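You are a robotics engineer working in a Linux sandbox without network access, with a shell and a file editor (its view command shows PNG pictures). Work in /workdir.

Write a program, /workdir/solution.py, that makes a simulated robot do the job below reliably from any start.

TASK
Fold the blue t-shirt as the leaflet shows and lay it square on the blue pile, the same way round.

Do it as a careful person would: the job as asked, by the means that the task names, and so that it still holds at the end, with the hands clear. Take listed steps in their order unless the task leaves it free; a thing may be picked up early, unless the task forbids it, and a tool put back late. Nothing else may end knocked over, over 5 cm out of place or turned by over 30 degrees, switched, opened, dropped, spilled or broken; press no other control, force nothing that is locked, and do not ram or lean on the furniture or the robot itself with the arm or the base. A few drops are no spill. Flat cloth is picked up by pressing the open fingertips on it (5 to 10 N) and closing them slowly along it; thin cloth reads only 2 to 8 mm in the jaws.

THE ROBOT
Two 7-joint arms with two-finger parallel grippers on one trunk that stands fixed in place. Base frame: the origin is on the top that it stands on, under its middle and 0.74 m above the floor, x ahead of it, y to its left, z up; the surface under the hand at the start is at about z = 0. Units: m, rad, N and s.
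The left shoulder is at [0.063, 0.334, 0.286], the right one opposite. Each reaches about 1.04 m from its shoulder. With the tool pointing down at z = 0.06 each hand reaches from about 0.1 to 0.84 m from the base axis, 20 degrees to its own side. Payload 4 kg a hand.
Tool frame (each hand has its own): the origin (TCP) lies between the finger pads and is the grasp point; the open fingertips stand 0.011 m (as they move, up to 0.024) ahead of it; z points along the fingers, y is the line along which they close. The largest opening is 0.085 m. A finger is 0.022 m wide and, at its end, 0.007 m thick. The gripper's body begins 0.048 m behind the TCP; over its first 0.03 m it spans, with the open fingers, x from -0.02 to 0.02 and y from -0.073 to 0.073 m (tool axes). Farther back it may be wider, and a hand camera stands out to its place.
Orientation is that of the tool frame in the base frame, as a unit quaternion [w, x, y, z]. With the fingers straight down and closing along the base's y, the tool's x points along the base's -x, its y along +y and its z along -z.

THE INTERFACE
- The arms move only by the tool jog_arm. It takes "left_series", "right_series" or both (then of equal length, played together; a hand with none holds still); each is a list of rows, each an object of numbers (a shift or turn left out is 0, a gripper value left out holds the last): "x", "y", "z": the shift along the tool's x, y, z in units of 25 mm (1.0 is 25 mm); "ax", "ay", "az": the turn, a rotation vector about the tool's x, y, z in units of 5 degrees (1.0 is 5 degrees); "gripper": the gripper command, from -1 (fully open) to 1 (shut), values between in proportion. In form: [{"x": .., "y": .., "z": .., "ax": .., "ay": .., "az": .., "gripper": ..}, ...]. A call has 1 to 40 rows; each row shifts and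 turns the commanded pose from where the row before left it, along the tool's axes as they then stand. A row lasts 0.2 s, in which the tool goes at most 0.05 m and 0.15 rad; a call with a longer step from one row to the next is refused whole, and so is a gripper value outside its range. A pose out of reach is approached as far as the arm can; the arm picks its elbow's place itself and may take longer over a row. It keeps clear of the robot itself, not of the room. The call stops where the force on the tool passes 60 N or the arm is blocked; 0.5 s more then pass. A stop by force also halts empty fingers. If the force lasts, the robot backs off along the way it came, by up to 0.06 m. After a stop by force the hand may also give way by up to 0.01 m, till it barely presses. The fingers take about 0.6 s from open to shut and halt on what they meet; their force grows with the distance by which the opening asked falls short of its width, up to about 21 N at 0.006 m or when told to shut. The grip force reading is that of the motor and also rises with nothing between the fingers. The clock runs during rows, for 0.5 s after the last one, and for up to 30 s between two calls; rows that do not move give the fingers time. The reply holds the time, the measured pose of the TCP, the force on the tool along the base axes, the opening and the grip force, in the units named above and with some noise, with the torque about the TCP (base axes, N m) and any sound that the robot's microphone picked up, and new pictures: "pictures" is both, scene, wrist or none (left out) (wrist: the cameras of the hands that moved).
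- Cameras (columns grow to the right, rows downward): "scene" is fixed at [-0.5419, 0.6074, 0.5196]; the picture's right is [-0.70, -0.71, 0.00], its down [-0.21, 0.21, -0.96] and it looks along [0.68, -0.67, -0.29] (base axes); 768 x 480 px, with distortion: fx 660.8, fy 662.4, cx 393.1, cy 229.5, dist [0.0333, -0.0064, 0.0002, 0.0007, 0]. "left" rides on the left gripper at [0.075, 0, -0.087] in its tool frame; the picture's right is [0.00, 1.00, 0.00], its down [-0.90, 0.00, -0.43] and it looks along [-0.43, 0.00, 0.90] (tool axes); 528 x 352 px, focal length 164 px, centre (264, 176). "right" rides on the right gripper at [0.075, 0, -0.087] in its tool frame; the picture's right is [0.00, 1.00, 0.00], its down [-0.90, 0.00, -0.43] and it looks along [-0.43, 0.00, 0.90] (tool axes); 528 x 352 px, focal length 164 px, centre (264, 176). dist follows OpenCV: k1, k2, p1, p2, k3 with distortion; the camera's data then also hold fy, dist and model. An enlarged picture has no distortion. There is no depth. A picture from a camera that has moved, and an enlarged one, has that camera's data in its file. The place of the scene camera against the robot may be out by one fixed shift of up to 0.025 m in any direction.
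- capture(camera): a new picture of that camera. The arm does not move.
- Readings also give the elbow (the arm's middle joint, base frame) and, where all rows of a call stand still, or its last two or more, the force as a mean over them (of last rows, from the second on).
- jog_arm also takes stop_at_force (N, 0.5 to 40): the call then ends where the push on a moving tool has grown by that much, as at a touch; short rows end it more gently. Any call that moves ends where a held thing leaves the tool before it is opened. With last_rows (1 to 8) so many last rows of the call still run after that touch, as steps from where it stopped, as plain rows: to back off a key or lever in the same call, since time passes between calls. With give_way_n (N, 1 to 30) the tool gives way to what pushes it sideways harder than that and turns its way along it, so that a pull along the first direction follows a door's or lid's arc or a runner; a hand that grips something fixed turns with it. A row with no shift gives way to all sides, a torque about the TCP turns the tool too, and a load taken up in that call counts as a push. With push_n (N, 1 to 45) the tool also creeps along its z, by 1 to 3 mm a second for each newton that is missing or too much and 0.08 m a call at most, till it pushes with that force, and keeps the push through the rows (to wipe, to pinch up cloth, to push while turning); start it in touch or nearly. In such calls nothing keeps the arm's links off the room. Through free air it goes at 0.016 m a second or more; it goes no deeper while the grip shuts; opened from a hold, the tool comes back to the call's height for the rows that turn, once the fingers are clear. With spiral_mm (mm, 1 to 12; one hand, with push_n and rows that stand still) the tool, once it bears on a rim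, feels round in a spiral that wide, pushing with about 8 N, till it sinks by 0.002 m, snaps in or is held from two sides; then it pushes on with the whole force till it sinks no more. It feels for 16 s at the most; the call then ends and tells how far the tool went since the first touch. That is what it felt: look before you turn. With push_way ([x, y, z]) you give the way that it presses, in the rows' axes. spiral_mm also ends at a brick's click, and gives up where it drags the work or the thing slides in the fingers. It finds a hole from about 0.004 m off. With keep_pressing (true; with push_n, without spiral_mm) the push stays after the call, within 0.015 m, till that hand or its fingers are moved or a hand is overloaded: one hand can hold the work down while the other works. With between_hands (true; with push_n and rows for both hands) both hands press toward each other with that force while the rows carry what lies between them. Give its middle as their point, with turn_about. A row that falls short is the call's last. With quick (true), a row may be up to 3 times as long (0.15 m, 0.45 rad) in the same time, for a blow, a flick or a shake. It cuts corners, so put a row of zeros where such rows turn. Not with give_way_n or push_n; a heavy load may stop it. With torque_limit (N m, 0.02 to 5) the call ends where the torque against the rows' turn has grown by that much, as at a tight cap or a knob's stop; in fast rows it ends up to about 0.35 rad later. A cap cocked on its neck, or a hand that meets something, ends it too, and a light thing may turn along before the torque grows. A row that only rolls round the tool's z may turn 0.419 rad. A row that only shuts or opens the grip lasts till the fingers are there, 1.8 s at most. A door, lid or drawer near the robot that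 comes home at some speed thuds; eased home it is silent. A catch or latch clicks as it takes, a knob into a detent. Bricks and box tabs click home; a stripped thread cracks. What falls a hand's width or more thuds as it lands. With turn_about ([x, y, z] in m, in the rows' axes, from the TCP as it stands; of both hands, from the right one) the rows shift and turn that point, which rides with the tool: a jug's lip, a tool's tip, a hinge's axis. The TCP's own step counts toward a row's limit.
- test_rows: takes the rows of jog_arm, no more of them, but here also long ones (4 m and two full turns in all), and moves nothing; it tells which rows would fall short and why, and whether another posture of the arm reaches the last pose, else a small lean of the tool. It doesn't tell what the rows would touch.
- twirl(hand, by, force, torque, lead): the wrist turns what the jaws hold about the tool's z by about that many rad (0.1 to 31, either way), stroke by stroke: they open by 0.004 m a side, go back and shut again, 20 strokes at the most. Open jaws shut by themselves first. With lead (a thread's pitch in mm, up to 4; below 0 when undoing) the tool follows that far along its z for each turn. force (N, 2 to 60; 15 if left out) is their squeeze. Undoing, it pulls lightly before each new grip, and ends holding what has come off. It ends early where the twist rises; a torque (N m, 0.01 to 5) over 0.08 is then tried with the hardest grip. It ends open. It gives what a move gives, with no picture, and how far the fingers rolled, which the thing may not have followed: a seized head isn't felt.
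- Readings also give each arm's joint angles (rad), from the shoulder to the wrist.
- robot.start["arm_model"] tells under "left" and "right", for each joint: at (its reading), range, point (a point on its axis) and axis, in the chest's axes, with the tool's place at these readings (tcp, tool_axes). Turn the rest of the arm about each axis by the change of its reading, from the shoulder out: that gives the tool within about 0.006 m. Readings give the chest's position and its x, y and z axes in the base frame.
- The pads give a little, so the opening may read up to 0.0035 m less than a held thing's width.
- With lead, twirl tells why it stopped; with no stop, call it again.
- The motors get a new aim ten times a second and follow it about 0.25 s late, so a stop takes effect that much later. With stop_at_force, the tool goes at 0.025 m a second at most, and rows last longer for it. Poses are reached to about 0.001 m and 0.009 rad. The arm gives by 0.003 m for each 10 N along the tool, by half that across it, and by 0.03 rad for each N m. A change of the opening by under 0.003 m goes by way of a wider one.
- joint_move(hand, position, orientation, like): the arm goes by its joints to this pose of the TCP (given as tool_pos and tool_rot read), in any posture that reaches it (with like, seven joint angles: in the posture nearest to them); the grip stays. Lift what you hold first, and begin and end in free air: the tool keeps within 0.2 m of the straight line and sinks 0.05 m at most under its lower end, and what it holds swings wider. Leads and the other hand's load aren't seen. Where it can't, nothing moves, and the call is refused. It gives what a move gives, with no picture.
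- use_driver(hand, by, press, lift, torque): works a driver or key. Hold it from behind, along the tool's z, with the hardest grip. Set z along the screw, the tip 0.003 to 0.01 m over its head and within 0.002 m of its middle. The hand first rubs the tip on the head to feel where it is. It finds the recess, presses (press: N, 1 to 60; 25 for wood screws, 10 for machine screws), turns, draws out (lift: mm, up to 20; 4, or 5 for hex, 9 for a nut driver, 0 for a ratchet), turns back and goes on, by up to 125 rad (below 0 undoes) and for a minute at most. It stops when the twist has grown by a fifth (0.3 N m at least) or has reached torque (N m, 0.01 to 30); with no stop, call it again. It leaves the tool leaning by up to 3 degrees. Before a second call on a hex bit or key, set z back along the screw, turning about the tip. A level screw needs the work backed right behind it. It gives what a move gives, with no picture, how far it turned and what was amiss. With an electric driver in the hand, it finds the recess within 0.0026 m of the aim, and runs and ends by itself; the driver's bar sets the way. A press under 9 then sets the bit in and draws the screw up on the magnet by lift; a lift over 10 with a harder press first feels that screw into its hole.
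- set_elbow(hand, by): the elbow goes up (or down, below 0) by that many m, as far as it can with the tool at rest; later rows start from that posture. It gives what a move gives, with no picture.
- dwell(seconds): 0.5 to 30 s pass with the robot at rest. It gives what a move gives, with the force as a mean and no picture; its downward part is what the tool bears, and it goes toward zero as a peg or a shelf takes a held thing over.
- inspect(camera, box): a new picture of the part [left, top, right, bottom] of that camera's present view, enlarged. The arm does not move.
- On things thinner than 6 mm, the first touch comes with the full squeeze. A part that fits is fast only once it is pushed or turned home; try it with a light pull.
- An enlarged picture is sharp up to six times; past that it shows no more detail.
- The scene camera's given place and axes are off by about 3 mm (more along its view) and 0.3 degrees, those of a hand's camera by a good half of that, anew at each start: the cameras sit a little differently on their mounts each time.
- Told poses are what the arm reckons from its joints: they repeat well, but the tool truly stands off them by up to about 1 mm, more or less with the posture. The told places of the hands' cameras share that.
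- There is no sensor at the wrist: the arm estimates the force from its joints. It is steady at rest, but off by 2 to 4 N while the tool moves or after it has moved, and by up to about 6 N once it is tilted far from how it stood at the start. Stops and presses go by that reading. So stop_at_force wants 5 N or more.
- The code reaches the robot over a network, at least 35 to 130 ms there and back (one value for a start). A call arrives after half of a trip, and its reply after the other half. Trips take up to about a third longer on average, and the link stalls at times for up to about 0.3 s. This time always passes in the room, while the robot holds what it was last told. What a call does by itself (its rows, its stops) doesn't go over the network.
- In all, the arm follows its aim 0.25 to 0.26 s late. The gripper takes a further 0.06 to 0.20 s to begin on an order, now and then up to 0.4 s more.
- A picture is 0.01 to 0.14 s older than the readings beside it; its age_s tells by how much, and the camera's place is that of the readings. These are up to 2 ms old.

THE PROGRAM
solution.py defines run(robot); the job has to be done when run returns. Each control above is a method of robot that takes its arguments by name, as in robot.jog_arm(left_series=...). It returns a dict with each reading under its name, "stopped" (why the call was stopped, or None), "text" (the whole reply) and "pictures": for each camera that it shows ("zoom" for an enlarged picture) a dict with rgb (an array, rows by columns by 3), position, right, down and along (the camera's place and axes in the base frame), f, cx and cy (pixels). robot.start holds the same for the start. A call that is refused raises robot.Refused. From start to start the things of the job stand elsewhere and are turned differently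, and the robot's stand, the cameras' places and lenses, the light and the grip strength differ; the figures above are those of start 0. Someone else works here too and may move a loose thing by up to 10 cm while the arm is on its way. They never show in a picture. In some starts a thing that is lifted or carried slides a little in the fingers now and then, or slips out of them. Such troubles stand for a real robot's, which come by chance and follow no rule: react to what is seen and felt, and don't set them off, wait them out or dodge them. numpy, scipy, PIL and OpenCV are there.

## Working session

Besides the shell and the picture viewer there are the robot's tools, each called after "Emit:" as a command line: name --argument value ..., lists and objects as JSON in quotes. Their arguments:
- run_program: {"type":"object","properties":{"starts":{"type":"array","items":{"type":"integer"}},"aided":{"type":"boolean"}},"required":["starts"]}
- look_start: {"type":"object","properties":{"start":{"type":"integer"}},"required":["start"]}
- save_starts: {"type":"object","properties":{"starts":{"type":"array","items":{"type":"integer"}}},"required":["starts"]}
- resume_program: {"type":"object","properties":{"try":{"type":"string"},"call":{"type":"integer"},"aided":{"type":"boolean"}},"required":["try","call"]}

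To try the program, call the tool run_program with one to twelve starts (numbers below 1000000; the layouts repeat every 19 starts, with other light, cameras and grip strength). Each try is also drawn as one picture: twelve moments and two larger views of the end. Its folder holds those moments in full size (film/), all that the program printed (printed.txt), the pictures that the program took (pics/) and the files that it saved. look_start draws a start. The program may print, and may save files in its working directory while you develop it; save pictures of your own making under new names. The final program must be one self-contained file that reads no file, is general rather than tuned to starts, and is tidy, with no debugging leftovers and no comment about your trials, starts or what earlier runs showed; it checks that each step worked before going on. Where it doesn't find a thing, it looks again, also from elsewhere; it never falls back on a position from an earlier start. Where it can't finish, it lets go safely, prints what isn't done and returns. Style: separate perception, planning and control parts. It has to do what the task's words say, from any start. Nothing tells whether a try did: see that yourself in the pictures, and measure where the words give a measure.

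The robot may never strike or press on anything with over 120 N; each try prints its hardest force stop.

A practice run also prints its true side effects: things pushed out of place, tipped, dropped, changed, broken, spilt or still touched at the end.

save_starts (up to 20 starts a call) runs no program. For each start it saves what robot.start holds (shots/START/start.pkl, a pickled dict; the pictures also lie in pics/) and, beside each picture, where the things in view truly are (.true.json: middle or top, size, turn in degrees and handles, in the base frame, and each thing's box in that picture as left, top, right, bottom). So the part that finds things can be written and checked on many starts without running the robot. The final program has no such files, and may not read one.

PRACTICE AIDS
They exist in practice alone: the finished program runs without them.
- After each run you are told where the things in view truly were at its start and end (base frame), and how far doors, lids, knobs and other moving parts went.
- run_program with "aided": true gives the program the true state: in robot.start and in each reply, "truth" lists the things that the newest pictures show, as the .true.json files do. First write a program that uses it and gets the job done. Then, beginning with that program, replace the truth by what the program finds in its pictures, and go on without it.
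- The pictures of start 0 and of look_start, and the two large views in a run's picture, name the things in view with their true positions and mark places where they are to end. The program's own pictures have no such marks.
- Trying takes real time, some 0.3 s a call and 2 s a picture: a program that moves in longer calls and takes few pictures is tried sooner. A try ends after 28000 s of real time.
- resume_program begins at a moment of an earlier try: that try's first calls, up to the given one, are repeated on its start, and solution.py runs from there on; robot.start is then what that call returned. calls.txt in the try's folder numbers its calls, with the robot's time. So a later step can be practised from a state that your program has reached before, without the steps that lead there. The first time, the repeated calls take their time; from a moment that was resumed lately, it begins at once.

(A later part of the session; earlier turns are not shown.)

```bash
cd /workdir; cat src/a_geometry.py src/b1_room.py src/b2_shirt.py src/b3_hem.py
```

```text
"""Fold a crumpled t-shirt as the leaflet shows and lay it square on the pile.

Perception turns hand-camera pictures into top views of the table and finds the walls, the leaflet, the pile and the
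shirt in them. Planning fits two-handed strokes to the arms and the room. Control plays them. The job at the end of the
file takes the leaflet's steps in turn and looks at the result of each.

Units are m, rad and s, in the base frame. A place on the shirt is (s, w): s runs from the hem to the collar and w across,
from the middle line.
"""
import itertools
import math
from dataclasses import dataclass, field, replace

import cv2
import numpy as np
from scipy import ndimage
from scipy.spatial import cKDTree
from scipy.spatial.transform import Rotation

# ======================================================================================================================
# Geometry
# ======================================================================================================================

HANDS = ('left', 'right')
OTHER = {'left': 'right', 'right': 'left'}
DEG = math.pi / 180
UP = np.array([0., 0., 1.])


def length(v):
    return np.sqrt(np.einsum('...i,...i', v, v))


def unit(v):
    v = np.asarray(v, float)
    return v / np.maximum(length(v), 1e-9)[..., None]


def heading(angle):
    return np.stack([np.cos(angle), np.sin(angle)], -1)


def bearing(v):
    return np.arctan2(v[..., 1], v[..., 0])


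def left_of(v):
    return np.stack([-v[..., 1], v[..., 0]], -1)


def wrap(angle, period=2 * math.pi):
    return (angle + period / 2) % period - period / 2


def raised(xy, z):
    """Points of the table plane, put at height z."""
    xy = np.asarray(xy, float)
    return np.stack(np.broadcast_arrays(xy[..., 0], xy[..., 1], z), -1)


def turn(vector):
    """Rotation matrices of rotation vectors."""
    vector = np.asarray(vector, float)
    return Rotation.from_rotvec(vector.reshape(-1, 3)).as_matrix().reshape(vector.shape + (3,))


def tool_frame(yaw, lean=(0., 0.)):
    """Fingers down, the camera on the side `yaw`, the wrist leant over by the angle and toward the side of `lean`."""
    side = heading(yaw)
    x, y = raised(side, 0.), raised(-left_of(side), 0.)
    return turn(raised(left_of(np.asarray(lean, float)), 0.)) @ np.stack([x, y, np.broadcast_to(-UP, x.shape)], -1)


@dataclass
class Frame:
    """Axes in the table plane."""
    origin: np.ndarray
    angle: float

    @property
    def along(self):
        return heading(self.angle)

    @property
    def across(self):
        return left_of(self.along)

    def world(self, local):
        local = np.asarray(local, float)
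        return self.origin + local[..., :1] * self.along + local[..., 1:2] * self.across

    def local(self, world):
        offset = np.asarray(world, float)[..., :2] - self.origin
        return np.stack([(offset * self.along).sum(-1), (offset * self.across).sum(-1)], -1)


def area(ring):
    """The area of a closed polygon, positive if it runs counter-clockwise."""
    return (left_of(ring) * np.roll(ring, -1, 0)).sum() / 2


def resampled(ring, step):
    """Evenly spaced points on a closed polygon."""
    ring = np.vstack([ring, ring[:1]])
    run = np.r_[0, np.cumsum(length(np.diff(ring, axis=0)))]
    marks = np.linspace(0, run[-1], max(int(run[-1] / step), 8), endpoint=False)
    return np.stack([np.interp(marks, run, ring[:, k]) for k in (0, 1)], -1)


HALF_SHIRT = np.array([(0, .15), (.265, .148), (.24, .185), (.3, .235), (.385, .15), (.415, .07), (.433, .052), (.42, .025)])
SHIRT = np.vstack([HALF_SHIRT * (1, -1), HALF_SHIRT[::-1]])
SHIRT_SPOTS = np.vstack([resampled(SHIRT, .05), list(itertools.product(np.arange(.06, .4, .075), (-.08, 0, .08)))])
SHIRT_LENGTH = .433
HEM_WIDTH = .3
LEAFLET_SIZE = (.193, .42, .265)
LEAFLET_LEAN = 28 * DEG


# ======================================================================================================================
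# Perception: pictures and the room
# ======================================================================================================================

# The blue figures on the leaflet's card: from where to where up the card, and from where to where to its left.
LEAFLET_FIGURES = ((.146, .231, .12, .176), (.2, .226, .106, .192), (.146, .231, .03, .067), (.189, .231, -.07, -.034),
                   (.172, .231, -.17, -.134))
SUN_RADIUS = .022


def project(picture, points):
    offset = np.asarray(points, float) - picture['position']
    depth = np.maximum(offset @ picture['along'], 1e-4)
    return np.stack([picture['cx'] + picture['f'] * (offset @ picture['right']) / depth,
                     picture['cy'] + picture['f'] * (offset @ picture['down']) / depth], -1)


def sample(picture, layer, points):
    """A layer of a picture, read at a 2-D array of points of the room; zero outside the picture."""
    pixels = np.clip(project(picture, points) - .5, -9, 9999).astype(np.float32)
    return cv2.remap(layer, pixels[..., 0], pixels[..., 1], cv2.INTER_LINEAR)


def colour_layers(picture):
    """How blue and how bright each pixel is against the table's white, and a layer of ones."""
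    rgb = cv2.GaussianBlur(picture['rgb'].astype(np.float32), (0, 0), .6)
    palest = rgb.min(-1)
    white = np.median(rgb[palest >= np.percentile(palest, 85)], axis=0)
    rgb *= np.clip(white.mean() / white, .85, 1.18)
    red, blue = rgb[..., 0], rgb[..., 2]
    return np.dstack([(blue - red) / (blue + red + 12), rgb.mean(-1) / white.mean(), np.ones_like(red)])


class TopView:
    """A picture laid flat on a level plane, as a square of half width `reach` round `centre`."""

    def __init__(self, picture, centre, reach, height=.004, step=.0015):
        self.picture, self.height, self.step = picture, height, step
        self.corner = np.asarray(centre, float) - reach
        count = int(2 * reach / step) + 1
        self.points = self.corner + step * np.stack(np.indices((count, count)), -1)
        self.blue, self.light, seen = cv2.split(sample(picture, colour_layers(picture), raised(self.points, height)))
        self.yellow = self.blue < -.33
        self.cloth = (self.blue > .17) & (self.light > .06)
        self.seen = seen > .999
        self.known = self.seen & ~ndimage.binary_dilation(~self.cloth & (self.light < .36), iterations=2)

    def read(self, layer, points):
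        cells = np.moveaxis((np.asarray(points)[..., :2] - self.corner) / self.step, -1, 0)
        return ndimage.map_coordinates(layer.astype(np.float32), cells, order=1)

    def rings(self, mask, least_area):
        """The counter-clockwise outlines of a mask's patches."""
        found = cv2.findContours(mask.astype(np.uint8), cv2.RETR_EXTERNAL, cv2.CHAIN_APPROX_NONE)[0]
        rings = [self.corner + self.step * ring[:, 0, ::-1] for ring in found]
        return [ring if area(ring) > 0 else ring[::-1] for ring in rings if abs(area(ring)) > least_area]

    def inside(self, ring):
        cells = np.round((ring - self.corner) / self.step).astype(np.int32)[:, ::-1]
        return cv2.fillPoly(np.zeros(self.cloth.shape, np.uint8), [cells], 1) > 0

    def garments(self):
        return self.rings(ndimage.binary_closing(self.cloth | self.yellow, iterations=2), .008)

    def sun(self, ring):
        """The middle of the printed sun within an outline, and the share of it that shows."""
        yellow = self.points[self.yellow & self.inside(ring)]
        return (yellow.mean(0) if len(yellow) else None), len(yellow) * self.step ** 2 / (math.pi * SUN_RADIUS ** 2)


@dataclass
class Pile:
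    """Folded shirts: the frame's first axis points to the collar, and the size is along its axes."""
    frame: Frame
    size: np.ndarray
    top: float
    sun: np.ndarray = None


def box_round(ring, angle):
    """The frame and size of the smallest rectangle round an outline, with its first axis nearest to `angle`."""
    turned = cv2.minAreaRect(ring.astype(np.float32))[2] * DEG
    frame = Frame(np.zeros(2), angle + wrap(turned - angle, math.pi / 2))
    local = frame.local(ring)
    return Frame(frame.world((local.max(0) + local.min(0)) / 2), frame.angle), np.ptp(local, axis=0)


def find_pile(picture, top=.06):
    """The most rectangular blue patch with a whole sun on it, taken to lie at the height `top`."""
    view = TopView(picture, picture['position'][:2], .6, top)
    piles = []
    for ring in view.garments():
        sun, showing = view.sun(ring)
        if not .6 < showing < 1.6:
            continue
        letters = view.points[view.inside(ring) & (view.blue < .25)]
        letters = letters[np.abs(length(letters - sun) - .058) < .018]
        if not len(letters):
            continue
        frame, size = box_round(ring, bearing(sun - letters.mean(0)))
        if size.min() > .15 and size.max() < .32 and area(ring) > .8 * size.prod():
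            piles.append((area(ring) / size.prod(), Pile(frame, size, top, sun)))
    return max(piles, key=lambda pile: pile[0])[1] if piles else None


def pile_height(sightings):
    """The height at which the rays to the pile's sun meet, from pairs of a picture and the pile found in it."""
    eyes = np.array([picture['position'] for picture, _ in sightings])
    rays = unit(np.array([raised(pile.sun, pile.top) for _, pile in sightings]) - eyes)
    across = np.eye(3) - rays[:, :, None] * rays[:, None]
    return np.linalg.solve(across.sum(0), (across @ eyes[..., None]).sum(0))[2, 0]


def find_leaflet(pictures):
    """The frame at the middle of the leaflet's front edge, facing its back, that best explains the blue figures."""
    up, side = (grid.ravel() for grid in np.meshgrid(np.arange(.13, .255, .0125), np.arange(-.195, .21, .0125)))
    figure = np.any([(up > a) & (up < b) & (side > c) & (side < d) for a, b, c, d in LEAFLET_FIGURES], axis=0)
    card = np.stack([up * math.sin(LEAFLET_LEAN), side], -1)
    layers = []
    for picture in pictures:
        blue, light, _ = cv2.split(colour_layers(picture))
        layers.append(np.dstack([blue > .17, (np.abs(blue) < .17) & (light > .45)]).astype(np.float32))

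    def scores(poses, every):
        frames = Frame(poses[:, None, :2], poses[:, 2:])
        points, inked = raised(frames.world(card[::every]), up[::every] * math.cos(LEAFLET_LEAN)), figure[::every]
        total = 0
        for picture, layer in zip(pictures, layers):
            blue, white = np.moveaxis(sample(picture, layer, points), -1, 0)
            total += (blue - white)[:, inked].mean(1) - 2 * blue[:, ~inked].mean(1)
        return total

    poses = np.array(list(itertools.product(np.arange(.15, .85, .02), np.arange(-.8, .6, .02), np.arange(-80, 81, 8) * DEG)))
    poses = poses[np.argsort(np.concatenate([scores(part, 5) for part in np.array_split(poses, 20)]))[-40:]]
    random = np.random.default_rng(0)
    for spread in (.012, .008, .005, .003, .002):
        poses = np.vstack([poses, poses.repeat(12, 0) + random.normal(0, spread, (12 * len(poses), 3)) * (1, 1, 5)])
        found = scores(poses, 1)
        poses = poses[np.argsort(found)[-30:]]
    log('leaflet', poses[-1], found.max())  #D
    return Frame(poses[-1, :2], poses[-1, 2]) if found.max() > .8 else None


def find_walls(pictures, leaflet):
    """The table's edges behind the leaflet and past its far end, each as an outward normal and an offset."""
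    points, slopes = [], []
    for picture in pictures:
        view = TopView(picture, (.3, -.2), .9, 0., .004)
        shade = np.log(ndimage.gaussian_filter(view.light, .8) + .02)
        slope = np.stack(np.gradient(shade), -1)
        plain = ndimage.binary_erosion(view.known & ~view.cloth, iterations=3) & (length(slope) > .008)
        eye, cells = leaflet.local(picture['position']), leaflet.local(view.points)
        share = cells[..., 0] / (cells[..., 0] - eye[0] + picture['position'][2] * math.tan(LEAFLET_LEAN))
        on_card = np.abs(cells[..., 1] + share * (eye[1] - cells[..., 1])) < LEAFLET_SIZE[1] / 2 + .015
        plain &= ~(on_card & (np.abs(share * picture['position'][2] / LEAFLET_SIZE[2] - .5) < .58))
        points.append(view.points[plain])
        slopes.append(slope[plain] / np.maximum(length(slope[plain]), .025)[:, None])
    points, slopes = np.vstack(points), np.vstack(slopes)
    feet = leaflet.world([(back, side * LEAFLET_SIZE[1] / 2) for back in (0, LEAFLET_SIZE[0]) for side in (-1, 1)])

    def strongest_edge(angles):
        edges = []
        for normal in heading(angles):
            weights = np.maximum(np.abs(slopes @ normal) - 2 * np.abs(slopes @ left_of(normal)), 0)
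            nearest = (feet @ normal).max() - .03
            votes, marks = np.histogram(points @ normal, np.arange(nearest, nearest + .3, .004), weights=weights)
            votes = ndimage.gaussian_filter1d(votes, 1.5)
            edges.append((votes.max(), normal, marks[votes.argmax()]))
        log('wall', *max(edges, key=lambda edge: edge[0]))  #D
        return max(edges, key=lambda edge: edge[0])[1:]

    back = strongest_edge(leaflet.angle + np.arange(-30, 30, .5) * DEG)
    far_end = np.sign(leaflet.origin @ left_of(back[0])) * math.pi / 2
    return [back, strongest_edge(bearing(back[0]) + far_end + np.zeros(1))]


# ======================================================================================================================
# Perception: the shirt
# ======================================================================================================================

OUTLINE_STEP = .003


class Cloth:
    """The shirt's outline in a top view."""

    def __init__(self, view, ring):
        self.view = view
        self.outline = resampled(ndimage.gaussian_filter1d(ring, 1.5, axis=0, mode='wrap'), OUTLINE_STEP)
        self.inward = left_of(unit(np.roll(self.outline, -3, 0) - np.roll(self.outline, 3, 0)))
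        self.mask = view.inside(ring)
        self.middle = view.points[self.mask].mean(0)
        self.area = area(self.outline)
        self.sun, self.print_showing = view.sun(ring)
        self.tree = cKDTree(self.outline)

    def edge(self, point, outward, width=.022):
        """The point of the line through `point` at which a finger coming in against `outward` first meets the cloth."""
        local = Frame(point, bearing(outward)).local(self.outline)
        ahead = local[np.abs(local[:, 1]) < width / 2, 0]
        return point + outward * (ahead.max() if len(ahead) else 0.)

    def tips(self):
        """The outline's outermost points, each with the way from it into the cloth."""
        tips = []
        for outward in heading(np.arange(0, 360, 10) * DEG):
            tip = self.outline[np.argmax(self.outline @ outward)]
            if all(length(tip - other) > .02 for other, _ in tips):
                near = self.view.points[self.mask & (length(self.view.points - tip) < .035)]
                inward = unit(near.mean(0) - tip)
                around = self.outline[length(self.outline - tip) < .02]
                tips.append((around[np.argmin(around @ inward)], inward))
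        return tips


def shadow_of(view, corners):
    """The cells of a top view that a convex body with these corners hides."""
    eye = view.picture['position']
    flat = eye[:2] + (corners[:, :2] - eye[:2]) * ((eye[2] - view.height) / np.maximum(eye[2] - corners[:, 2], .02))[:, None]
    return view.inside(cv2.convexHull(flat.astype(np.float32))[:, 0])


def find_cloth(picture, room):
    """The largest blue patch on the table that is neither the pile nor the leaflet."""
    view = TopView(picture, (.25, -.05), .5)
    square = np.array(list(itertools.product((-.5, .5), repeat=2)))
    pile = room.pile.frame.world(square * (room.pile.size + .02))
    view.cloth &= ~shadow_of(view, np.vstack([raised(pile, 0.), raised(pile, room.pile.top)]))
    up, side = (square * (.14, LEAFLET_SIZE[1]) + (.19, 0)).T
    figures = raised(room.leaflet.world(np.stack([up * math.sin(LEAFLET_LEAN), side], -1)), up * math.cos(LEAFLET_LEAN))
    view.cloth &= ~shadow_of(view, figures)
    rings = view.garments()
    return Cloth(view, max(rings, key=area)) if rings else None


def shirt_outline(left=1., right=1.):
    """Points and inward normals of the shirt's outline without the sleeves, its sides folded in to the given half widths."""
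    ring = resampled(np.clip(resampled(SHIRT, .002), (0, -right), (1, left)), .01)
    inward = left_of(unit(np.roll(ring, -1, 0) - np.roll(ring, 1, 0)))
    body = (np.abs(ring[:, 1]) < .135) | (ring[:, 0] < .22)
    return ring[body], inward[body]


def fit_shirt(cloth, model, guesses=None):
    """The frame that lays a model outline on the cloth's outline, and how far each of its points stays off."""
    points, normals = model
    if guesses is None:
        guesses = [Frame(cloth.middle - SHIRT_LENGTH / 2 * heading(angle), angle) for angle in np.arange(0, 360, 20) * DEG]
    tree = cKDTree(np.hstack([cloth.outline, .02 * cloth.inward]))
    fits = []
    for frame in guesses:
        for tolerance in np.geomspace(.04, .008, 14):
            placed, facing = frame.world(points), frame.world(normals) - frame.origin
            misses, nearest = tree.query(np.hstack([placed, .02 * facing]))
            weights = 1 / (1 + (misses / tolerance) ** 2)
            slopes = np.column_stack([facing, (left_of(placed - frame.origin) * facing).sum(1)]) * weights[:, None]
            change = np.linalg.lstsq(slopes, ((cloth.outline[nearest] - placed) * facing).sum(1) * weights, rcond=None)[0]
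            frame = Frame(frame.origin + change[:2], frame.angle + change[2])
        fits.append((np.minimum(misses, .025).mean(), frame, cloth.tree.query(frame.world(points))[0]))
    return min(fits, key=lambda fit: fit[0])[1:]


def edge_shift(picture, cloth, edge, inward):
    """How far further in the cloth's edge lies, seen from close by; None if the cloth no longer lies as it did."""
    view = TopView(picture, edge, .06, step=.001)
    agreement = ((cloth.view.read(cloth.mask, view.points) > .5) == (view.cloth | view.yellow))[view.known].mean()
    depth, side = np.moveaxis(Frame(edge, bearing(inward)).local(view.points), -1, 0)
    met = depth[ndimage.binary_opening(view.cloth, iterations=2) & (np.abs(side) < .011) & (np.abs(depth) < .03)]
    log('hover agree', agreement, met.min() if len(met) else None)  #D
    if agreement < .75 or not len(met):
        return None
    return float(np.clip(met.min(), -.012, .012))


@dataclass
class HemCorner:
    """A corner of the hem: its place, the way along the hem from it, and the way across the hem into the cloth."""
    point: np.ndarray
    run: np.ndarray
    inward: np.ndarray
```

```bash
cd /workdir; cat src/c_arms.py src/e_control.py
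```

```text
# ======================================================================================================================
# Planning: the arms and the room
# ======================================================================================================================

TIP = .024
FINGER_WIDTH, FINGER_THICKNESS = .022, .007
# Spheres that cover a hand and its wrist: x, y, z in the tool frame, and the radius.
HAND_SPHERES = np.array([
    (0, 0, .005, .018), (0, .025, -.03, .022), (0, -.025, -.03, .022), (0, .048, -.068, .022), (0, -.048, -.068, .022),
    (0, 0, -.11, .045), (.08, 0, -.102, .025), (-.035, 0, -.106, .027), (.058, .026, -.156, .024),
    (.058, -.026, -.156, .024), (0, 0, -.16, .04), (0, 0, -.21, .04), (0, 0, -.26, .045), (0, 0, -.31, .058)])
# Spheres that cover an arm: their shares of the shoulder, the elbow and the wrist, and the radius.
LINK_SPHERES = np.array([
    (.65, .35, 0, .053), (.5, .5, 0, .05), (.34, .66, 0, .05), (.17, .83, 0, .056), (0, 1, 0, .07),
    (0, .75, .25, .056), (0, .5, .5, .048), (0, .25, .75, .046)])
RADII = np.r_[HAND_SPHERES[:, 3], LINK_SPHERES[:, 3]]
# The robot's fixed parts as capsules (end, end, radius): the mast with its foot, bracket and head, and the arms' columns.
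TRUNK = [((0, 0, 0), (0, 0, .06), .05), ((.05, 0, .1), (-.12, 0, .1), .03), ((0, 0, .117), (-.27, 0, .8), .025),
         ((-.12, 0, .8), (-.27, 0, .8), .07),
         ((.06, .33, 0), (.06, .33, .2), .05), ((.06, .33, .25), (.06, .33, .286), .068),
         ((.06, -.33, 0), (.06, -.33, .2), .05), ((.06, -.33, .25), (.06, -.33, .286), .068)]


def about(axis, angle):
    return turn(np.asarray(angle)[..., None] * np.asarray(axis, float))


class Arm:
    """Kinematics of one arm, for whole batches of postures."""

    def __init__(self, model, chest, chest_axes):
        chest_axes = np.array(chest_axes)
        self.at = np.array(model['at'])
        self.low, self.high = np.array(model['range']).T
        points = np.array(chest) + np.array(model['point'] + [model['tcp']]) @ chest_axes
        self.base, self.links = points[0], np.diff(points, axis=0)
        self.axes = unit(np.array(model['axis']) @ chest_axes)
        self.tool = Rotation.from_matrix((np.array(model['tool_axes']) @ chest_axes).T).as_matrix()
        self.skews = np.array([np.cross(np.eye(3), axis) for axis in self.axes])
        joints, axes, self.upright_tool = (part[0] for part in self.frames(np.zeros((1, 7))))
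        self.signs = np.sign(axes.sum(1))
        self.shoulder = raised(self.base, joints[1, 2])
        self.upper, self.fore, self.hand = np.diff(joints[[1, 3, 5, 7], 2])

    def frames(self, q):
        """The joints' places followed by the TCP, the joints' axes, and the tool's rotation."""
        change = (q - self.at)[:, :, None, None]
        turns = np.eye(3) + np.sin(change) * self.skews + (1 - np.cos(change)) * (self.skews @ self.skews)
        joints, axes = np.empty((len(q), 8, 3)), np.empty((len(q), 7, 3))
        joints[:, 0], rotation = self.base, np.eye(3)
        for i in range(7):
            rotation = rotation @ turns[:, i]
            axes[:, i] = rotation @ self.axes[i]
            joints[:, i + 1] = joints[:, i] + rotation @ self.links[i]
        return joints, axes, rotation @ self.tool

    def pose(self, q):
        joints, _, rotation = self.frames(q[None])
        return joints[0, 7], rotation[0]

    def step(self, q, position, rotation):
        """The least joint motion toward a pose, as the robot itself takes it."""
        joints, axes, now = self.frames(q)
        spin = rotation @ now.swapaxes(1, 2)
        spin = (spin - spin.swapaxes(1, 2))[:, [2, 0, 1], [1, 2, 0]] / 2
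        error = np.concatenate([position - joints[:, 7], .3 * spin], 1)
        jacobian = np.concatenate([np.cross(axes, joints[:, 7:] - joints[:, :7]), .3 * axes], 2)
        weights = np.linalg.solve(jacobian.swapaxes(1, 2) @ jacobian + 2e-4 * np.eye(6), error[..., None])
        change = (jacobian @ weights)[..., 0]
        return q + change / np.maximum(np.abs(change).max(1, keepdims=True) / .5, 1)

    def stretch(self, position, rotation):
        """The distance from the shoulder to the wrist, as a share of the straight arm."""
        return length(position - self.hand * rotation[..., 2] - self.shoulder) / (self.upper + self.fore)

    def within_reach(self, position, rotation):
        """The pose's position, drawn toward the shoulder where the arm is too short for it."""
        line = position - self.hand * rotation[..., 2] - self.shoulder
        return position - line * np.maximum(1 - .992 / self.stretch(position, rotation), 0)[..., None]

    def posture(self, position, rotation, swivel):
        """Joint angles for poses, with the elbow swung by `swivel` from its highest place."""
        position = self.within_reach(position, rotation)
        line = position - self.hand * rotation[..., 2] - self.shoulder
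        reach, line = length(line)[:, None], unit(line)
        side = unit(np.cross(UP, line))
        out = np.cos(swivel)[:, None] * np.cross(line, side) + np.sin(swivel)[:, None] * side
        foot = (reach ** 2 + self.upper ** 2 - self.fore ** 2) / (2 * reach)
        upper = foot * line + np.sqrt(np.maximum(self.upper ** 2 - foot ** 2, 1e-6)) * out
        fore = unit(reach * line - upper)
        upper = unit(upper)
        hinge = unit(np.cross(upper, fore))
        upper_frame = np.stack([np.cross(hinge, upper), hinge, upper], -1)
        fore_frame = np.stack([np.cross(hinge, fore), hinge, fore], -1)
        q = np.column_stack([*self.ball_angles(upper_frame, 2), np.arccos((upper * fore).sum(1)),
                             *self.ball_angles(fore_frame.swapaxes(1, 2) @ rotation @ self.upright_tool.T, 0)])
        q = q * self.signs
        for _ in range(2):
            q = self.step(q, position, rotation)
        return q

    @staticmethod
    def ball_angles(rotation, small):
        """The z-y-z angles of rotations, on the branch that keeps the angle numbered `small` away from its stops."""
        first, last = bearing(rotation[:, :, 2]), bearing(rotation[:, 2] * (-1, 1, 1))
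        angles = np.array([first, np.arccos(np.clip(rotation[:, 2, 2], -1, 1)), last])
        other = np.array([wrap(first + math.pi), -angles[1], wrap(last + math.pi)])
        return np.where(np.abs(angles[small]) > 2.4, other, angles)

    def spheres(self, q):
        joints, _, rotation = self.frames(q.reshape(-1, 7))
        hand = joints[:, 7:] + HAND_SPHERES[:, :3] @ rotation.swapaxes(1, 2)
        centres = np.concatenate([hand, LINK_SPHERES[:, :3] @ joints[:, [1, 3, 5]]], 1)
        return centres.reshape(q.shape[:-1] + (-1, 3)).astype(np.float32)

    def room_in_joints(self, q):
        return np.minimum(q - self.low, self.high - q)


def outside(*faces):
    """The signed distance from a box-like body, given the signed distances from its faces."""
    faces = np.stack(np.broadcast_arrays(*faces))
    return np.sqrt((np.maximum(faces, 0) ** 2).sum(0)) + np.minimum(faces.max(0), 0)


def between(first, second):
    """The least gap between the spheres of two arms."""
    squares = (first ** 2).sum(-1)[..., None] + (second ** 2).sum(-1)[..., None, :] - 2 * first @ second.swapaxes(-1, -2)
    return (np.sqrt(np.maximum(squares, 0)) - (RADII[:, None] + RADII).astype(np.float32)).min((-1, -2))


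@dataclass
class Room:
    """What stands round the work. A wall is its outward normal and its distance from the origin."""
    walls: list = field(default_factory=list)
    leaflet: Frame = None
    pile: 'Pile' = None

    def distances(self, points):
        """The distance of the points from each obstacle, with the obstacles along the first axis."""
        x, y, z = (np.ascontiguousarray(points[..., k]) for k in range(3))
        found = []
        for start, end, radius in TRUNK:
            dx, dy, dz = x - start[0], y - start[1], z - start[2]
            run, rise = end[0] - start[0], end[2] - start[2]
            share = np.clip((dx * run + dz * rise) / (run ** 2 + rise ** 2), 0, 1)
            found.append(np.sqrt((dx - share * run) ** 2 + dy ** 2 + (dz - share * rise) ** 2) - radius)
        found = [np.min(found, 0)] + [offset - x * normal[0] - y * normal[1] for normal, offset in self.walls]
        if self.leaflet:
            depth, width, height = LEAFLET_SIZE
            back, side = np.moveaxis(self.leaflet.local(points), -1, 0)
            front = z * math.sin(LEAFLET_LEAN) - back * math.cos(LEAFLET_LEAN)
            found.append(outside(np.maximum(front, back - depth), np.abs(side) - width / 2, z - height))
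        if self.pile:
            sides = np.abs(self.pile.frame.local(points)) - self.pile.size / 2 - .005
            found.append(outside(sides[..., 0], sides[..., 1], z - self.pile.top))
        return np.array(found)

    def gaps(self, centres):
        """The least gap between an arm's spheres and each obstacle, the table last."""
        gaps = self.distances(centres) - RADII
        if self.pile:
            gaps[-1, ..., 0] += .015
        table = centres[..., 1:, 2] - RADII[1:] + .012
        return np.concatenate([gaps.min(-1), table.min(-1)[None]])


def find_route(arms, room, hand, postures, goal):
    """Postures through which one arm gets to `goal` along straight lines of its joints, and the least gap on the way."""
    arm, start = arms[hand], postures[hand]
    other = arms[OTHER[hand]].spheres(postures[OTHER[hand]])

    def least_gap(q):
        centres = arm.spheres(q)
        return np.minimum(np.minimum(room.gaps(centres).min(0), between(centres, other)), centres[..., 0, 2] - .05)

    shares = np.linspace(0, 1, 14)[:, None]
    wanted = min(.03, least_gap(np.array([start, goal])).min() - .003)
    direct = least_gap(start + np.linspace(0, 1, 30)[:, None] * (goal - start)).min()
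    if direct >= wanted:
        return [goal], direct
    random = np.random.default_rng(0)
    vias = start + random.uniform(0, 1, (240, 7)) * (goal - start) + random.normal(0, .22, (240, 7))
    vias = np.clip(vias, arm.low + .1, arm.high - .1)[:, None]
    gaps = least_gap(np.concatenate([start + shares * (vias - start), vias + shares * (goal - vias)], 1)).min(1)
    travel = (length(vias - start) + length(goal - vias))[:, 0]
    best = np.argmax(np.minimum(gaps, wanted) - .002 * travel)
    return [vias[best, 0], goal], gaps[best]


# ======================================================================================================================
# Control
# ======================================================================================================================

WIDEST = .085
ROW_TIME, ROW_SHIFT, ROW_TURN = .2, .025, 5 * DEG
# Where the hands wait. From there the left camera overlooks the table in front of the robot.
REST = {'left': (np.array([.32, -.045, .48]), tool_frame(0.)),
        'right': (np.array([.34, -.52, .45]), tool_frame(0., (-10 * DEG, 0.)))}


class Trouble(Exception):
    """A step did not work as it should."""


def tip_ahead(gap):
    """How far the fingertips stand ahead of the TCP; they swing back on their links as they open."""
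    return TIP - .05715 * (.9947 - math.sqrt(1 - (gap / .1143 - .103) ** 2))


class Body:
    """The robot's arms, fingers and cameras."""

    def __init__(self, robot):
        self.robot, self.reading = robot, robot.start
        self.arms = {hand: Arm(robot.start['arm_model'][hand], robot.start['chest position'], robot.start['chest axes'])
                     for hand in HANDS}
        self.room = Room()
        self.aims = {hand: self.pose(hand) for hand in HANDS}
        self.gaps = {hand: self.gap(hand) for hand in HANDS}
        self.mounts = {hand: self.mount(hand, robot.start['pictures'][hand]) for hand in HANDS}

    def pose(self, hand):
        quaternion = np.roll(self.reading[hand + '_tool_rot'], -1)
        return np.array(self.reading[hand + '_tool_pos']), Rotation.from_quat(quaternion).as_matrix()

    def gap(self, hand):
        return self.reading[hand + '_finger_gap']

    def postures(self):
        return {hand: np.array(self.reading[hand + '_joint angles']) for hand in HANDS}

    def picture(self, hand, box=None):
        reply = self.robot.capture(camera=hand) if box is None else self.robot.inspect(camera=hand, box=box)
        return next(iter(reply['pictures'].values()))

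    def close_up(self, hand, point, reach):
        """An enlarged picture of what lies within about `reach` of a point."""
        mount, (position, rotation) = self.mounts[hand], self.pose(hand)
        camera = dict(mount, **{name: rotation @ mount[name] for name in ('right', 'down', 'along')},
                      position=position + rotation @ mount['position'])
        pixels = project(camera, point + reach * raised(heading(np.arange(12) * 30 * DEG), 0.))
        whole = np.array(mount['rgb'].shape[1::-1])
        size = whole * min((np.ptp(pixels, axis=0) / whole).max(), 1)
        corner = np.clip((pixels.min(0) + pixels.max(0) - size) / 2, 0, whole - size)
        return self.picture(hand, np.r_[corner, corner + size].astype(int).tolist())

    def mount(self, hand, picture):
        """A picture's camera data in the axes of its hand."""
        position, rotation = self.pose(hand)
        return dict(picture, **{name: picture[name] @ rotation for name in ('right', 'down', 'along')},
                    position=(picture['position'] - position) @ rotation)

    def play(self, paths, speed=.15, gaps=None, **options):
        """Moves the hands together through lists of poses; on the way their fingers go to `gaps`."""
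        rows = {hand: [] for hand in paths}
        for poses in zip(*paths.values()):
            legs = [(position - self.aims[hand][0], Rotation.from_matrix(self.aims[hand][1].T @ rotation).as_rotvec())
                    for hand, (position, rotation) in zip(paths, poses)]
            count = max(math.ceil(max(length(shift) / (speed * ROW_TIME), length(spin) / .14, 1)) for shift, spin in legs)
            for hand, pose, (shift, spin) in zip(paths, poses, legs):
                for k in range(count):
                    axes = self.aims[hand][1] @ turn(spin * k / count)
                    row = np.r_[shift @ axes / ROW_SHIFT, spin / ROW_TURN] / count
                    rows[hand].append(dict(zip(('x', 'y', 'z', 'ax', 'ay', 'az'), row.tolist())))
                self.aims[hand] = pose
        for hand, gap in (gaps or {}).items():
            for row, opening in zip(rows[hand], np.linspace(self.gaps[hand], gap, len(rows[hand]) + 1)[1:]):
                row['gripper'] = float(np.clip(1 - 2 * opening / WIDEST, -1, 1))
            self.gaps[hand] = gap
        for first in range(0, max(map(len, rows.values())), 40):
            self.reading = self.robot.jog_arm(**{hand + '_series': rows[hand][first:first + 40] for hand in rows}, **options)
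            short = max(length(self.pose(hand)[0] - self.aims[hand][0]) for hand in rows)
            if self.reading['stopped']:
                break
        if self.reading['stopped'] or short > .02:
            self.aims.update({hand: self.pose(hand) for hand in rows})
            raise Trouble(self.reading['stopped'] or 'a hand fell short of its way')

    def set_fingers(self, gaps):
        self.play({hand: [self.aims[hand]] for hand in gaps}, gaps=gaps)

    def swing(self, hand, posture, splits=2):
        """Takes an arm to a posture by its joints, in shorter legs where the robot refuses the whole."""
        position, rotation = self.arms[hand].pose(posture)
        try:
            self.reading = self.robot.joint_move(hand=hand, position=position.tolist(), like=posture.tolist(),
                                                 orientation=np.roll(Rotation.from_matrix(rotation).as_quat(), 1).tolist())
        except self.robot.Refused as refusal:
            if not splits:
                raise Trouble(f'the {hand} arm cannot get there: {refusal}') from refusal
            self.swing(hand, (self.postures()[hand] + posture) / 2, splits - 1)
            self.swing(hand, posture, splits - 1)
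        self.aims[hand] = self.pose(hand)
        if self.reading['stopped']:
            raise Trouble(self.reading['stopped'])

    def travel(self, goals):
        """Takes the empty hands to postures, one after the other, in the order that leaves the most room."""
        choices = []
        for order in itertools.permutations(goals):
            postures, legs, least = self.postures(), [], .03
            for hand in order:
                if np.abs(goals[hand] - postures[hand]).max() > .08:
                    route, gap = find_route(self.arms, self.room, hand, postures, goals[hand])
                    legs += [(hand, posture) for posture in route]
                    postures[hand], least = goals[hand], min(least, gap)
            choices.append((least, legs))
        least, legs = max(choices, key=lambda choice: choice[0] - .002 * len(choice[1]))
        log('travel', [hand for hand, _ in legs], 'gap', least)  #D
        if least < -.005:
            raise Trouble('the arms have no free way')
        for hand, posture in legs:
            self.swing(hand, posture)

    def travel_to(self, poses):
        self.travel({hand: self.arms[hand].posture(position[None], rotation[None], np.zeros(1))[0]
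                     for hand, (position, rotation) in poses.items()})

    def rest(self):
        self.travel_to(REST)
        if self.gaps['left'] < .08:
            self.set_fingers(dict.fromkeys(HANDS, WIDEST))
```

```bash
cd /workdir; cat src/d_strokes.py
```

```text
# ======================================================================================================================
# Planning: strokes
# ======================================================================================================================

HOVER = .06
MARGIN = .02
SAFE_STRAIN = .65


@dataclass
class Pinch:
    """Where a hand takes the cloth: the middle between the open fingertips, and the way from there into the cloth."""
    point: np.ndarray
    inward: np.ndarray
    gap: float = .028
    height: float = .0012
    run: np.ndarray = None
    edge: np.ndarray = None

    @property
    def held(self):
        """The place of the cloth that ends up at the shut fingertips."""
        return self.point + self.inward * self.gap / 2


def edge_pinch(edge, inward, bite=.022, clear=.006, **more):
    """One finger `clear` outside the cloth's edge, the other `bite` inside it."""
    return Pinch(edge + inward * (bite - clear) / 2, inward, bite + clear, edge=edge, **more)


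@dataclass
class Track:
    """The way of one hand's shut fingertips, with the hand's turn since the pinch and the lean of its wrist."""
    tips: np.ndarray
    turned: np.ndarray
    lean: np.ndarray


class Stroke:
    """One move of the cloth with both hands, from the pinches to the release.

    `tracks` gives the ideal tracks for a batch of settings. `starts` are settings to begin the search from, and `scales`
    tell how far a setting may stray for one unit of cost. `play` tells the same, in degrees, for the hand at the pinch, on
    the way and at the release: its yaw, its lean along the fingers' width and its lean along their closing line.
    """
    pinches = ()
    starts = np.zeros((1, 0))
    scales = np.zeros(0)
    play = ((8, 12, 3), (8, 15, 20), (6, 12, 10))
    phases = ()
    speed = .15
    opening = .05

    def tracks(self, settings):
        raise NotImplementedError

    def faults(self, settings, tracks, room):
        """What speaks against the settings for the cloth's sake."""
        return np.zeros((len(settings), 0))


@dataclass
class Plan:
    """For each hand: its pinch, its first posture and its poses. These run from over the pinch to clear of the cloth."""
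    stroke: Stroke
    settings: np.ndarray
    pinches: dict
    postures: dict
    poses: dict
    cost: float
    strain: float
    mode: np.ndarray
    freedom: np.ndarray

    @property
    def safe(self):
        return self.strain < SAFE_STRAIN


class Planner:
    """Bends a stroke's ideal tracks as little as it can till both arms can follow them freely."""
    PER_HAND = 10
    # For each round of the search: how many options stay in it, and how hard strains count.
    ROUNDS = ((16, .7), (12, .7), (10, .7), (8, 1.5), (6, 1.5), (5, 1.5), (4, 3), (4, 3), (3, 3), (2, 6), (2, 6), (2, 6), (1, 6))

    def __init__(self, arms, room):
        self.arms, self.room, self.stiffness = arms, room, 1.

    def plan(self, stroke, begun=None):
        """Tries both ways to share the pinches and both sides for each camera, and refines the most promising.

        With the plan `begun`, the hands keep the hold that they took in it.
        """
        options = list(itertools.product(stroke.starts, [begun.mode] if begun else itertools.product((0, 1), repeat=3)))
        starts, modes = np.array([start for start, _ in options]), np.array([mode for _, mode in options])
        x = np.zeros((len(modes), 2 * self.PER_HAND + len(stroke.scales)))
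        free = np.ones(x.shape[1])
        if begun:
            x += begun.freedom
            free[:4] = free[self.PER_HAND:self.PER_HAND + 4] = 0
        self.stiffness = self.ROUNDS[0][1]
        costs = (self.judge(stroke, starts, modes, x)[0] ** 2).sum(1)
        for staying, self.stiffness in self.ROUNDS:
            best = np.argsort(costs)[:staying]
            starts, modes, x = starts[best], modes[best], x[best]
            x, costs = self.improve(stroke, starts, modes, x, free)
        best = [np.argmin(costs)]
        _, strain, settings, poses, postures = self.judge(stroke, starts[best], modes[best], x[best])
        return Plan(stroke, settings[0], {hand: stroke.pinches[k ^ modes[best[0], 0]] for k, hand in enumerate(HANDS)},
                    {hand: postures[hand][0] for hand in HANDS},
                    {hand: list(zip(poses[hand][0][0], poses[hand][1][0])) for hand in HANDS},
                    costs.min(), strain.max(), modes[best[0]], x[best[0]])

    def improve(self, stroke, starts, modes, x, free):
        """One Levenberg-Marquardt step for every option."""
        def residuals(trials):
            repeats = trials.shape[1]
            found = self.judge(stroke, starts.repeat(repeats, 0), modes.repeat(repeats, 0), trials.reshape(-1, size))[0]
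            return found.reshape(len(x), repeats, -1)

        size, nudge = x.shape[1], .02
        found = residuals(x[:, None] + nudge * np.eye(size + 1, size, -1))
        slopes = np.clip((found[:, 1:] - found[:, :1]) / nudge, -200, 200) * free[:, None]
        normal, gradient = slopes @ slopes.swapaxes(1, 2), slopes @ found[:, 0, :, None]
        steps = [np.zeros_like(x)]
        for damping, share in ((0, 1), (0, .5), (0, .15), (5, 1), (40, 1), (400, 1), (4000, 1)):
            step = -np.linalg.solve(normal + np.diag(damping + 1 - free), gradient)[..., 0]
            steps.append(share * step / np.maximum(np.abs(step).max(1, keepdims=True) / 1.5, 1))
        trials = x[:, None] + np.stack(steps, 1)
        costs = (residuals(trials) ** 2).sum(2)
        return trials[np.arange(len(x)), costs.argmin(1)], costs.min(1)

    def judge(self, stroke, starts, modes, x):
        """Residuals of a batch of candidates. A strain of 1 stands for a touch or a joint at its stop."""
        settings = starts + x[:, 2 * self.PER_HAND:] * stroke.scales
        tracks = stroke.tracks(settings)
        poses, firsts = {}, {}
        for k, hand in enumerate(HANDS):
            own = x[:, k * self.PER_HAND:(k + 1) * self.PER_HAND]
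            position, rotation = poses[hand] = self.hand_poses(stroke, tracks, modes[:, 0] ^ k, modes[:, 1 + k], own[:, 1:])
            firsts[hand] = self.arms[hand].posture(position[:, 0], rotation[:, 0], .6 * own[:, 0])
        postures, strains = self.follow(firsts, poses)
        residuals = np.hstack([x, self.stiffness * strains.reshape(len(x), -1), stroke.faults(settings, tracks, self.room)])
        return residuals, strains, settings, poses, postures

    def follow(self, firsts, poses):
        """The postures in which the arms follow batches of poses, and the strains on the way."""
        postures, centres, strains = {}, {}, []
        for hand in HANDS:
            arm, (position, rotation) = self.arms[hand], poses[hand]
            aim, q = arm.within_reach(position, rotation), [firsts[hand]]
            for t in range(1, aim.shape[1]):
                nearer = (q[-1] + arm.step(q[-1], aim[:, t], rotation[:, t])) / 2
                for _ in range(2):
                    nearer = arm.step(nearer, aim[:, t], rotation[:, t])
                q.append(nearer)
            q = postures[hand] = np.stack(q, 1)
            centres[hand] = arm.spheres(q)
            strains += [*(1 - self.room.gaps(centres[hand]) / MARGIN), *np.moveaxis(1 - arm.room_in_joints(q) / .08, -1, 0),
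                        (arm.stretch(position, rotation) - .982) / .02]
        strains.append(1 - between(centres['left'], centres['right']) / MARGIN)
        return postures, np.maximum(np.stack(strains, 1), 0)

    def is_free(self, postures, paths):
        """Whether the hands can go from these postures through these lists of poses; a hand without one stays."""
        count, poses = max(map(len, paths.values())), {}
        for hand in HANDS:
            now = self.arms[hand].pose(postures[hand])
            poses[hand] = [np.array(part)[None] for part in zip(now, *paths.get(hand, [now] * count))]
        strains = self.follow({hand: postures[hand][None] for hand in HANDS}, poses)[1]
        return bool(np.all(strains <= np.maximum(strains[..., :1] + .1, SAFE_STRAIN)))

    @staticmethod
    def hand_poses(stroke, tracks, role, camera_side, freedom):
        """TCP positions and rotations of the hand that takes the pinch numbered `role`."""
        def own(name, *shape):
            both = [np.broadcast_to(getattr(track, name), (len(role), len(stroke.phases)) + shape) for track in tracks]
            return np.stack(both)[role, np.arange(len(role))]

        blend = np.maximum(1 - np.abs(np.array(stroke.phases)[:, None] - np.arange(3)), 0)
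        knots = freedom.reshape(-1, 3, 3) * np.array(stroke.play) * DEG
        knots[:, 1:, 0] += knots[:, :1, 0]
        extra = blend @ knots
        first = np.array([bearing(pinch.inward) for pinch in stroke.pinches])[role] + math.pi * (camera_side - .5)
        yaw = first[:, None] + own('turned') + extra[..., 0]
        side = heading(yaw)
        rotation = tool_frame(yaw, own('lean', 2) + extra[..., 1:2] * side + extra[..., 2:] * left_of(side))
        corner = FINGER_WIDTH / 2 * np.abs(rotation[..., 2, :1])
        position = own('tips', 3) - TIP * rotation[..., 2] + UP * corner
        over = position[:, :1] - HOVER * rotation[:, :1, :, 2]
        clear = position[:, -1:] - .045 * rotation[:, -1:, :, 2] + .03 * UP
        return np.concatenate([over, position, clear], 1), np.concatenate([rotation[:, :1], rotation, rotation[:, -1:]], 1)


class Fold(Stroke):
    """Carries an edge over a crease. `crease` has its first axis pointing the way that the edge goes."""

    def __init__(self, pinches, crease, lean, landing, pull):
        self.pinches = pinches
        share = np.linspace(0, 1, 9)
        self.phases = 2 * share
        self.ideal = []
        middle = np.mean([crease.local(pinch.point)[1] for pinch in pinches])
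        for pinch in pinches:
            start, side = crease.local(pinch.point)
            radius = -crease.local(pinch.held)[0]
            ahead = -radius * np.cos(math.pi * share) + (start + radius) * np.maximum(1 - 4 * share, 0)
            arch = np.sin(math.pi * share)
            height = pinch.height + (landing - pinch.height) * share + min(radius + .006, .78 * radius + .018) * arch
            side = side + np.sign(side - middle) * pull * np.minimum(4 * share, 1)
            self.ideal.append(Track(raised(crease.world(np.stack([ahead, side], -1)), height), 0 * share,
                                    lean * share[:, None] * crease.along))

    def tracks(self, settings):
        return self.ideal


class Lay(Stroke):
    """Lifts the cloth by two pinches till it hangs free, and lays it down with the hands going ahead of it.

    The settings are where the middle between the hands ends, how far the line between them turns, the way of the hands (1 to
    the left of the line from the first pinch to the second, -1 to its right) and the detour that they make in carrying.
    """
    RISE, CARRY, SINK = 4, 8, 6
    play = ((10, 12, 4), (20, 25, 35), (12, 18, 15))
    speed = .22
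    feels_span = False
    detour = (0, 0)

    def __init__(self, pinches, span, drop, ends, ways, scales, footprint=None, floor=0., lean=20 * DEG, landing=.012):
        self.pinches, self.span, self.drop, self.footprint = pinches, span, drop, footprint
        self.floor, self.lean, self.landing = floor, lean, landing
        self.line = bearing(pinches[1].point - pinches[0].point)
        starts = [[*end.origin, wrap(end.angle - way * math.pi / 2 - self.line) + round_trip, way, *self.detour]
                  for end in ends for way in ways for round_trip in (0, -2 * math.pi, 2 * math.pi)]
        self.starts = np.array([start for start in starts if abs(start[2]) < 230 * DEG])
        self.scales = np.r_[scales, 0, .12, .12]
        self.phases = np.r_[np.linspace(0, 1, self.RISE + 1), np.ones(self.CARRY), np.linspace(1, 2, self.SINK + 1)[1:]]

    def end(self, settings):
        return Frame(settings[..., None, :2], (self.line + settings[..., 2] + settings[..., 3] * math.pi / 2)[..., None])

    def tracks(self, settings):
        def ramp(before, count):
            return np.clip((np.arange(len(self.phases)) - before) / count, 0, 1)

        rise, carry, sink = ramp(0, self.RISE), ramp(self.RISE - 1, self.CARRY), ramp(self.RISE + self.CARRY, self.SINK)
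        first, second = (pinch.point for pinch in self.pinches)
        end, top = self.end(settings), self.floor + self.drop + .03
        behind = self.drop * np.interp(sink, (0, 1 / 6, 1), (.92, .8, 0))
        height = np.where(sink > 0, self.floor + self.landing + self.drop * np.interp(sink, (1 / 6, 1), (.85, 0)),
                          self.pinches[0].height * (1 - rise) + top * rise)
        middle = (first + second) / 2 * (1 - carry[:, None]) + (end.origin - behind[:, None] * end.along) * carry[:, None]
        middle = middle + settings[:, None, 4:] * np.sin(math.pi * carry)[:, None]
        turned = settings[:, 2:3] * carry
        spread = ramp(self.RISE + self.CARRY - 1, 1) if self.feels_span else rise
        span = length(second - first) + (self.span - length(second - first)) * spread
        tracks = []
        for pinch, sign in zip(self.pinches, (-1, 1)):
            twist = 0 if pinch.run is None else wrap(bearing(sign * (first - second)) - bearing(pinch.run))
            tips = raised(middle + sign * span[:, None] / 2 * heading(self.line + turned), height)
            tracks.append(Track(tips, turned + twist * rise, self.lean * sink[:, None] * end.along))
        return tracks

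    def faults(self, settings, tracks, room):
        """The cloth has to hang clear of everything and to come down on free table."""
        carried = slice(self.RISE, self.RISE + self.CARRY + 1)
        first, second = (track.tips[:, carried] for track in tracks)
        hanging = np.concatenate([first + share * (second - first) - self.drop * UP for share in (0, .5, 1)], 1)
        faults = [(.025 - room.distances(hanging).min(0)) / .04]
        if self.footprint is not None:
            faults.append((.015 - room.distances(raised(self.end(settings).world(self.footprint), .02)).min(0)) / .015)
        return np.maximum(np.hstack(faults), 0)


class Shake(Lay):
    """A lay from two tips of crumpled cloth; the hands find by feel how far apart they can go."""
    play = ((25, 14, 5), (35, 25, 35), (25, 20, 20))
    feels_span = True

    def __init__(self, pinches, span, place):
        drop = SHIRT_LENGTH
        footprint = np.array([(-back * drop, side * (span - back * .08)) for back in np.linspace(0, 1, 6)
                              for side in np.linspace(-.5, .5, 5)])
        end = Frame(place.world((drop, 0)), place.angle)
        super().__init__(pinches, span, drop, [end], (1, -1), (.04, .04, .3), footprint, landing=.02)


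class TurnOver(Lay):
    """A lay onto the pile, on a way that passes well ahead of the trunk."""
    detour = (.11, 0)


def roomiest_place(room, angle):
    """The frame, turned by `angle`, in which the spread shirt and the hands that fold it have the most room."""
    x, y = np.meshgrid(np.arange(.1, .45, .01), np.arange(-.25, .25, .01))
    frames = Frame(np.stack([x.ravel(), y.ravel()], -1)[:, None] - SHIRT_LENGTH / 2 * heading(angle), angle)
    pinches = frames.world([(s, sign * w) for sign in (-1, 1) for s, w in ((.02, .14), (.31, .19), (.41, .07), (0, .07))])
    cloth = np.maximum(.02 - room.distances(raised(frames.world(SHIRT_SPOTS), .02)).min(0), 0)
    cloth /= np.where(np.abs(SHIRT_SPOTS[:, 1]) > .18, .025, .01)
    hands = np.maximum(.1 - room.distances(raised(pinches, .1)).min(0), 0) / .04
    columns = np.array([start[:2] for start, _, _ in TRUNK[-4::2]])
    cramped = np.maximum(.27 - length(pinches[:, :, None] - columns).min(-1), 0) / .06
    costs = (np.hstack([cloth, hands, cramped]) ** 2).sum(1)
    return Frame(frames.origin[costs.argmin(), 0], angle), costs.min()


# ======================================================================================================================
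# Planning: the leaflet's steps as strokes
# ======================================================================================================================

HALF_WIDTH = .09
WAIST = .205
PAIR = .068


def side_fold(frame, side, edge=None):
    """Folds in the side toward `side` of the frame's second axis. `edge` finds the cloth's edge; without it, it is ideal."""
    outward = side * frame.across
    spots = frame.world([(.025, side * .15), (.31, side * .19)])
    pinches = [edge_pinch(edge(spot, outward) if edge else spot, -outward) for spot in spots]
    return Fold(pinches, Frame(frame.world((0, side * HALF_WIDTH)), bearing(-outward)), 25 * DEG, .012, .004)


def hem_fold(frame, edge=None):
    spots = frame.world([(0, -PAIR), (0, PAIR)])
    pinches = [edge_pinch(edge(spot, -frame.along) if edge else spot, frame.along, height=.0025) for spot in spots]
    return Fold(pinches, Frame(frame.world((WAIST, 0)), frame.angle), 35 * DEG, .022, .004)


def turn_over(frame, pile, edge=None):
    spots = frame.world([(.415, -PAIR), (.415, PAIR)])
    pinches = [edge_pinch(edge(spot, frame.along) if edge else spot, -frame.along, .028, height=.003) for spot in spots]
    end = Frame(pile.frame.world((.062, 0)), pile.frame.angle)
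    return TurnOver(pinches, 2 * PAIR + .006, .185, [end], (1,), (.008, .008, .04), None, pile.top, 30 * DEG, .018)


def hem_lay(corners, face_up, place):
    """Lays the shirt face down on `place` by its hem. `corners` follow the outline counter-clockwise."""
    pinches = [edge_pinch(corner.point + .016 * corner.run, corner.inward, run=corner.run) for corner in corners[::-1]]
    end = Frame(place.world((.022, 0)), place.angle + math.pi)
    return Lay(pinches, HEM_WIDTH - .035, SHIRT_LENGTH - .015, [end], (-1 if face_up else 1,), (.006, .006, .03))


def choose_place(planner):
    """Where to spread the shirt so that all of its folds and the way to the pile suit the arms."""
    room, places = planner.room, []
    around = room.pile.frame.angle + math.pi
    options = sorted((roomiest_place(room, around + turned) for turned in np.arange(-40, 141, 10) * DEG), key=lambda o: o[1])
    for place, cost in options[:7]:
        for stroke in (side_fold(place, -1), side_fold(place, 1), hem_fold(place), turn_over(place, room.pile)):
            if places and cost > min(places)[0]:
                break
            plan = planner.plan(stroke)
            cost += plan.cost + 30 * plan.strain
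        places.append((cost, len(places), place))
        log('place', round(place.angle / DEG), place.world((.216, 0)), cost)  #D
    return min(places)[2]
```

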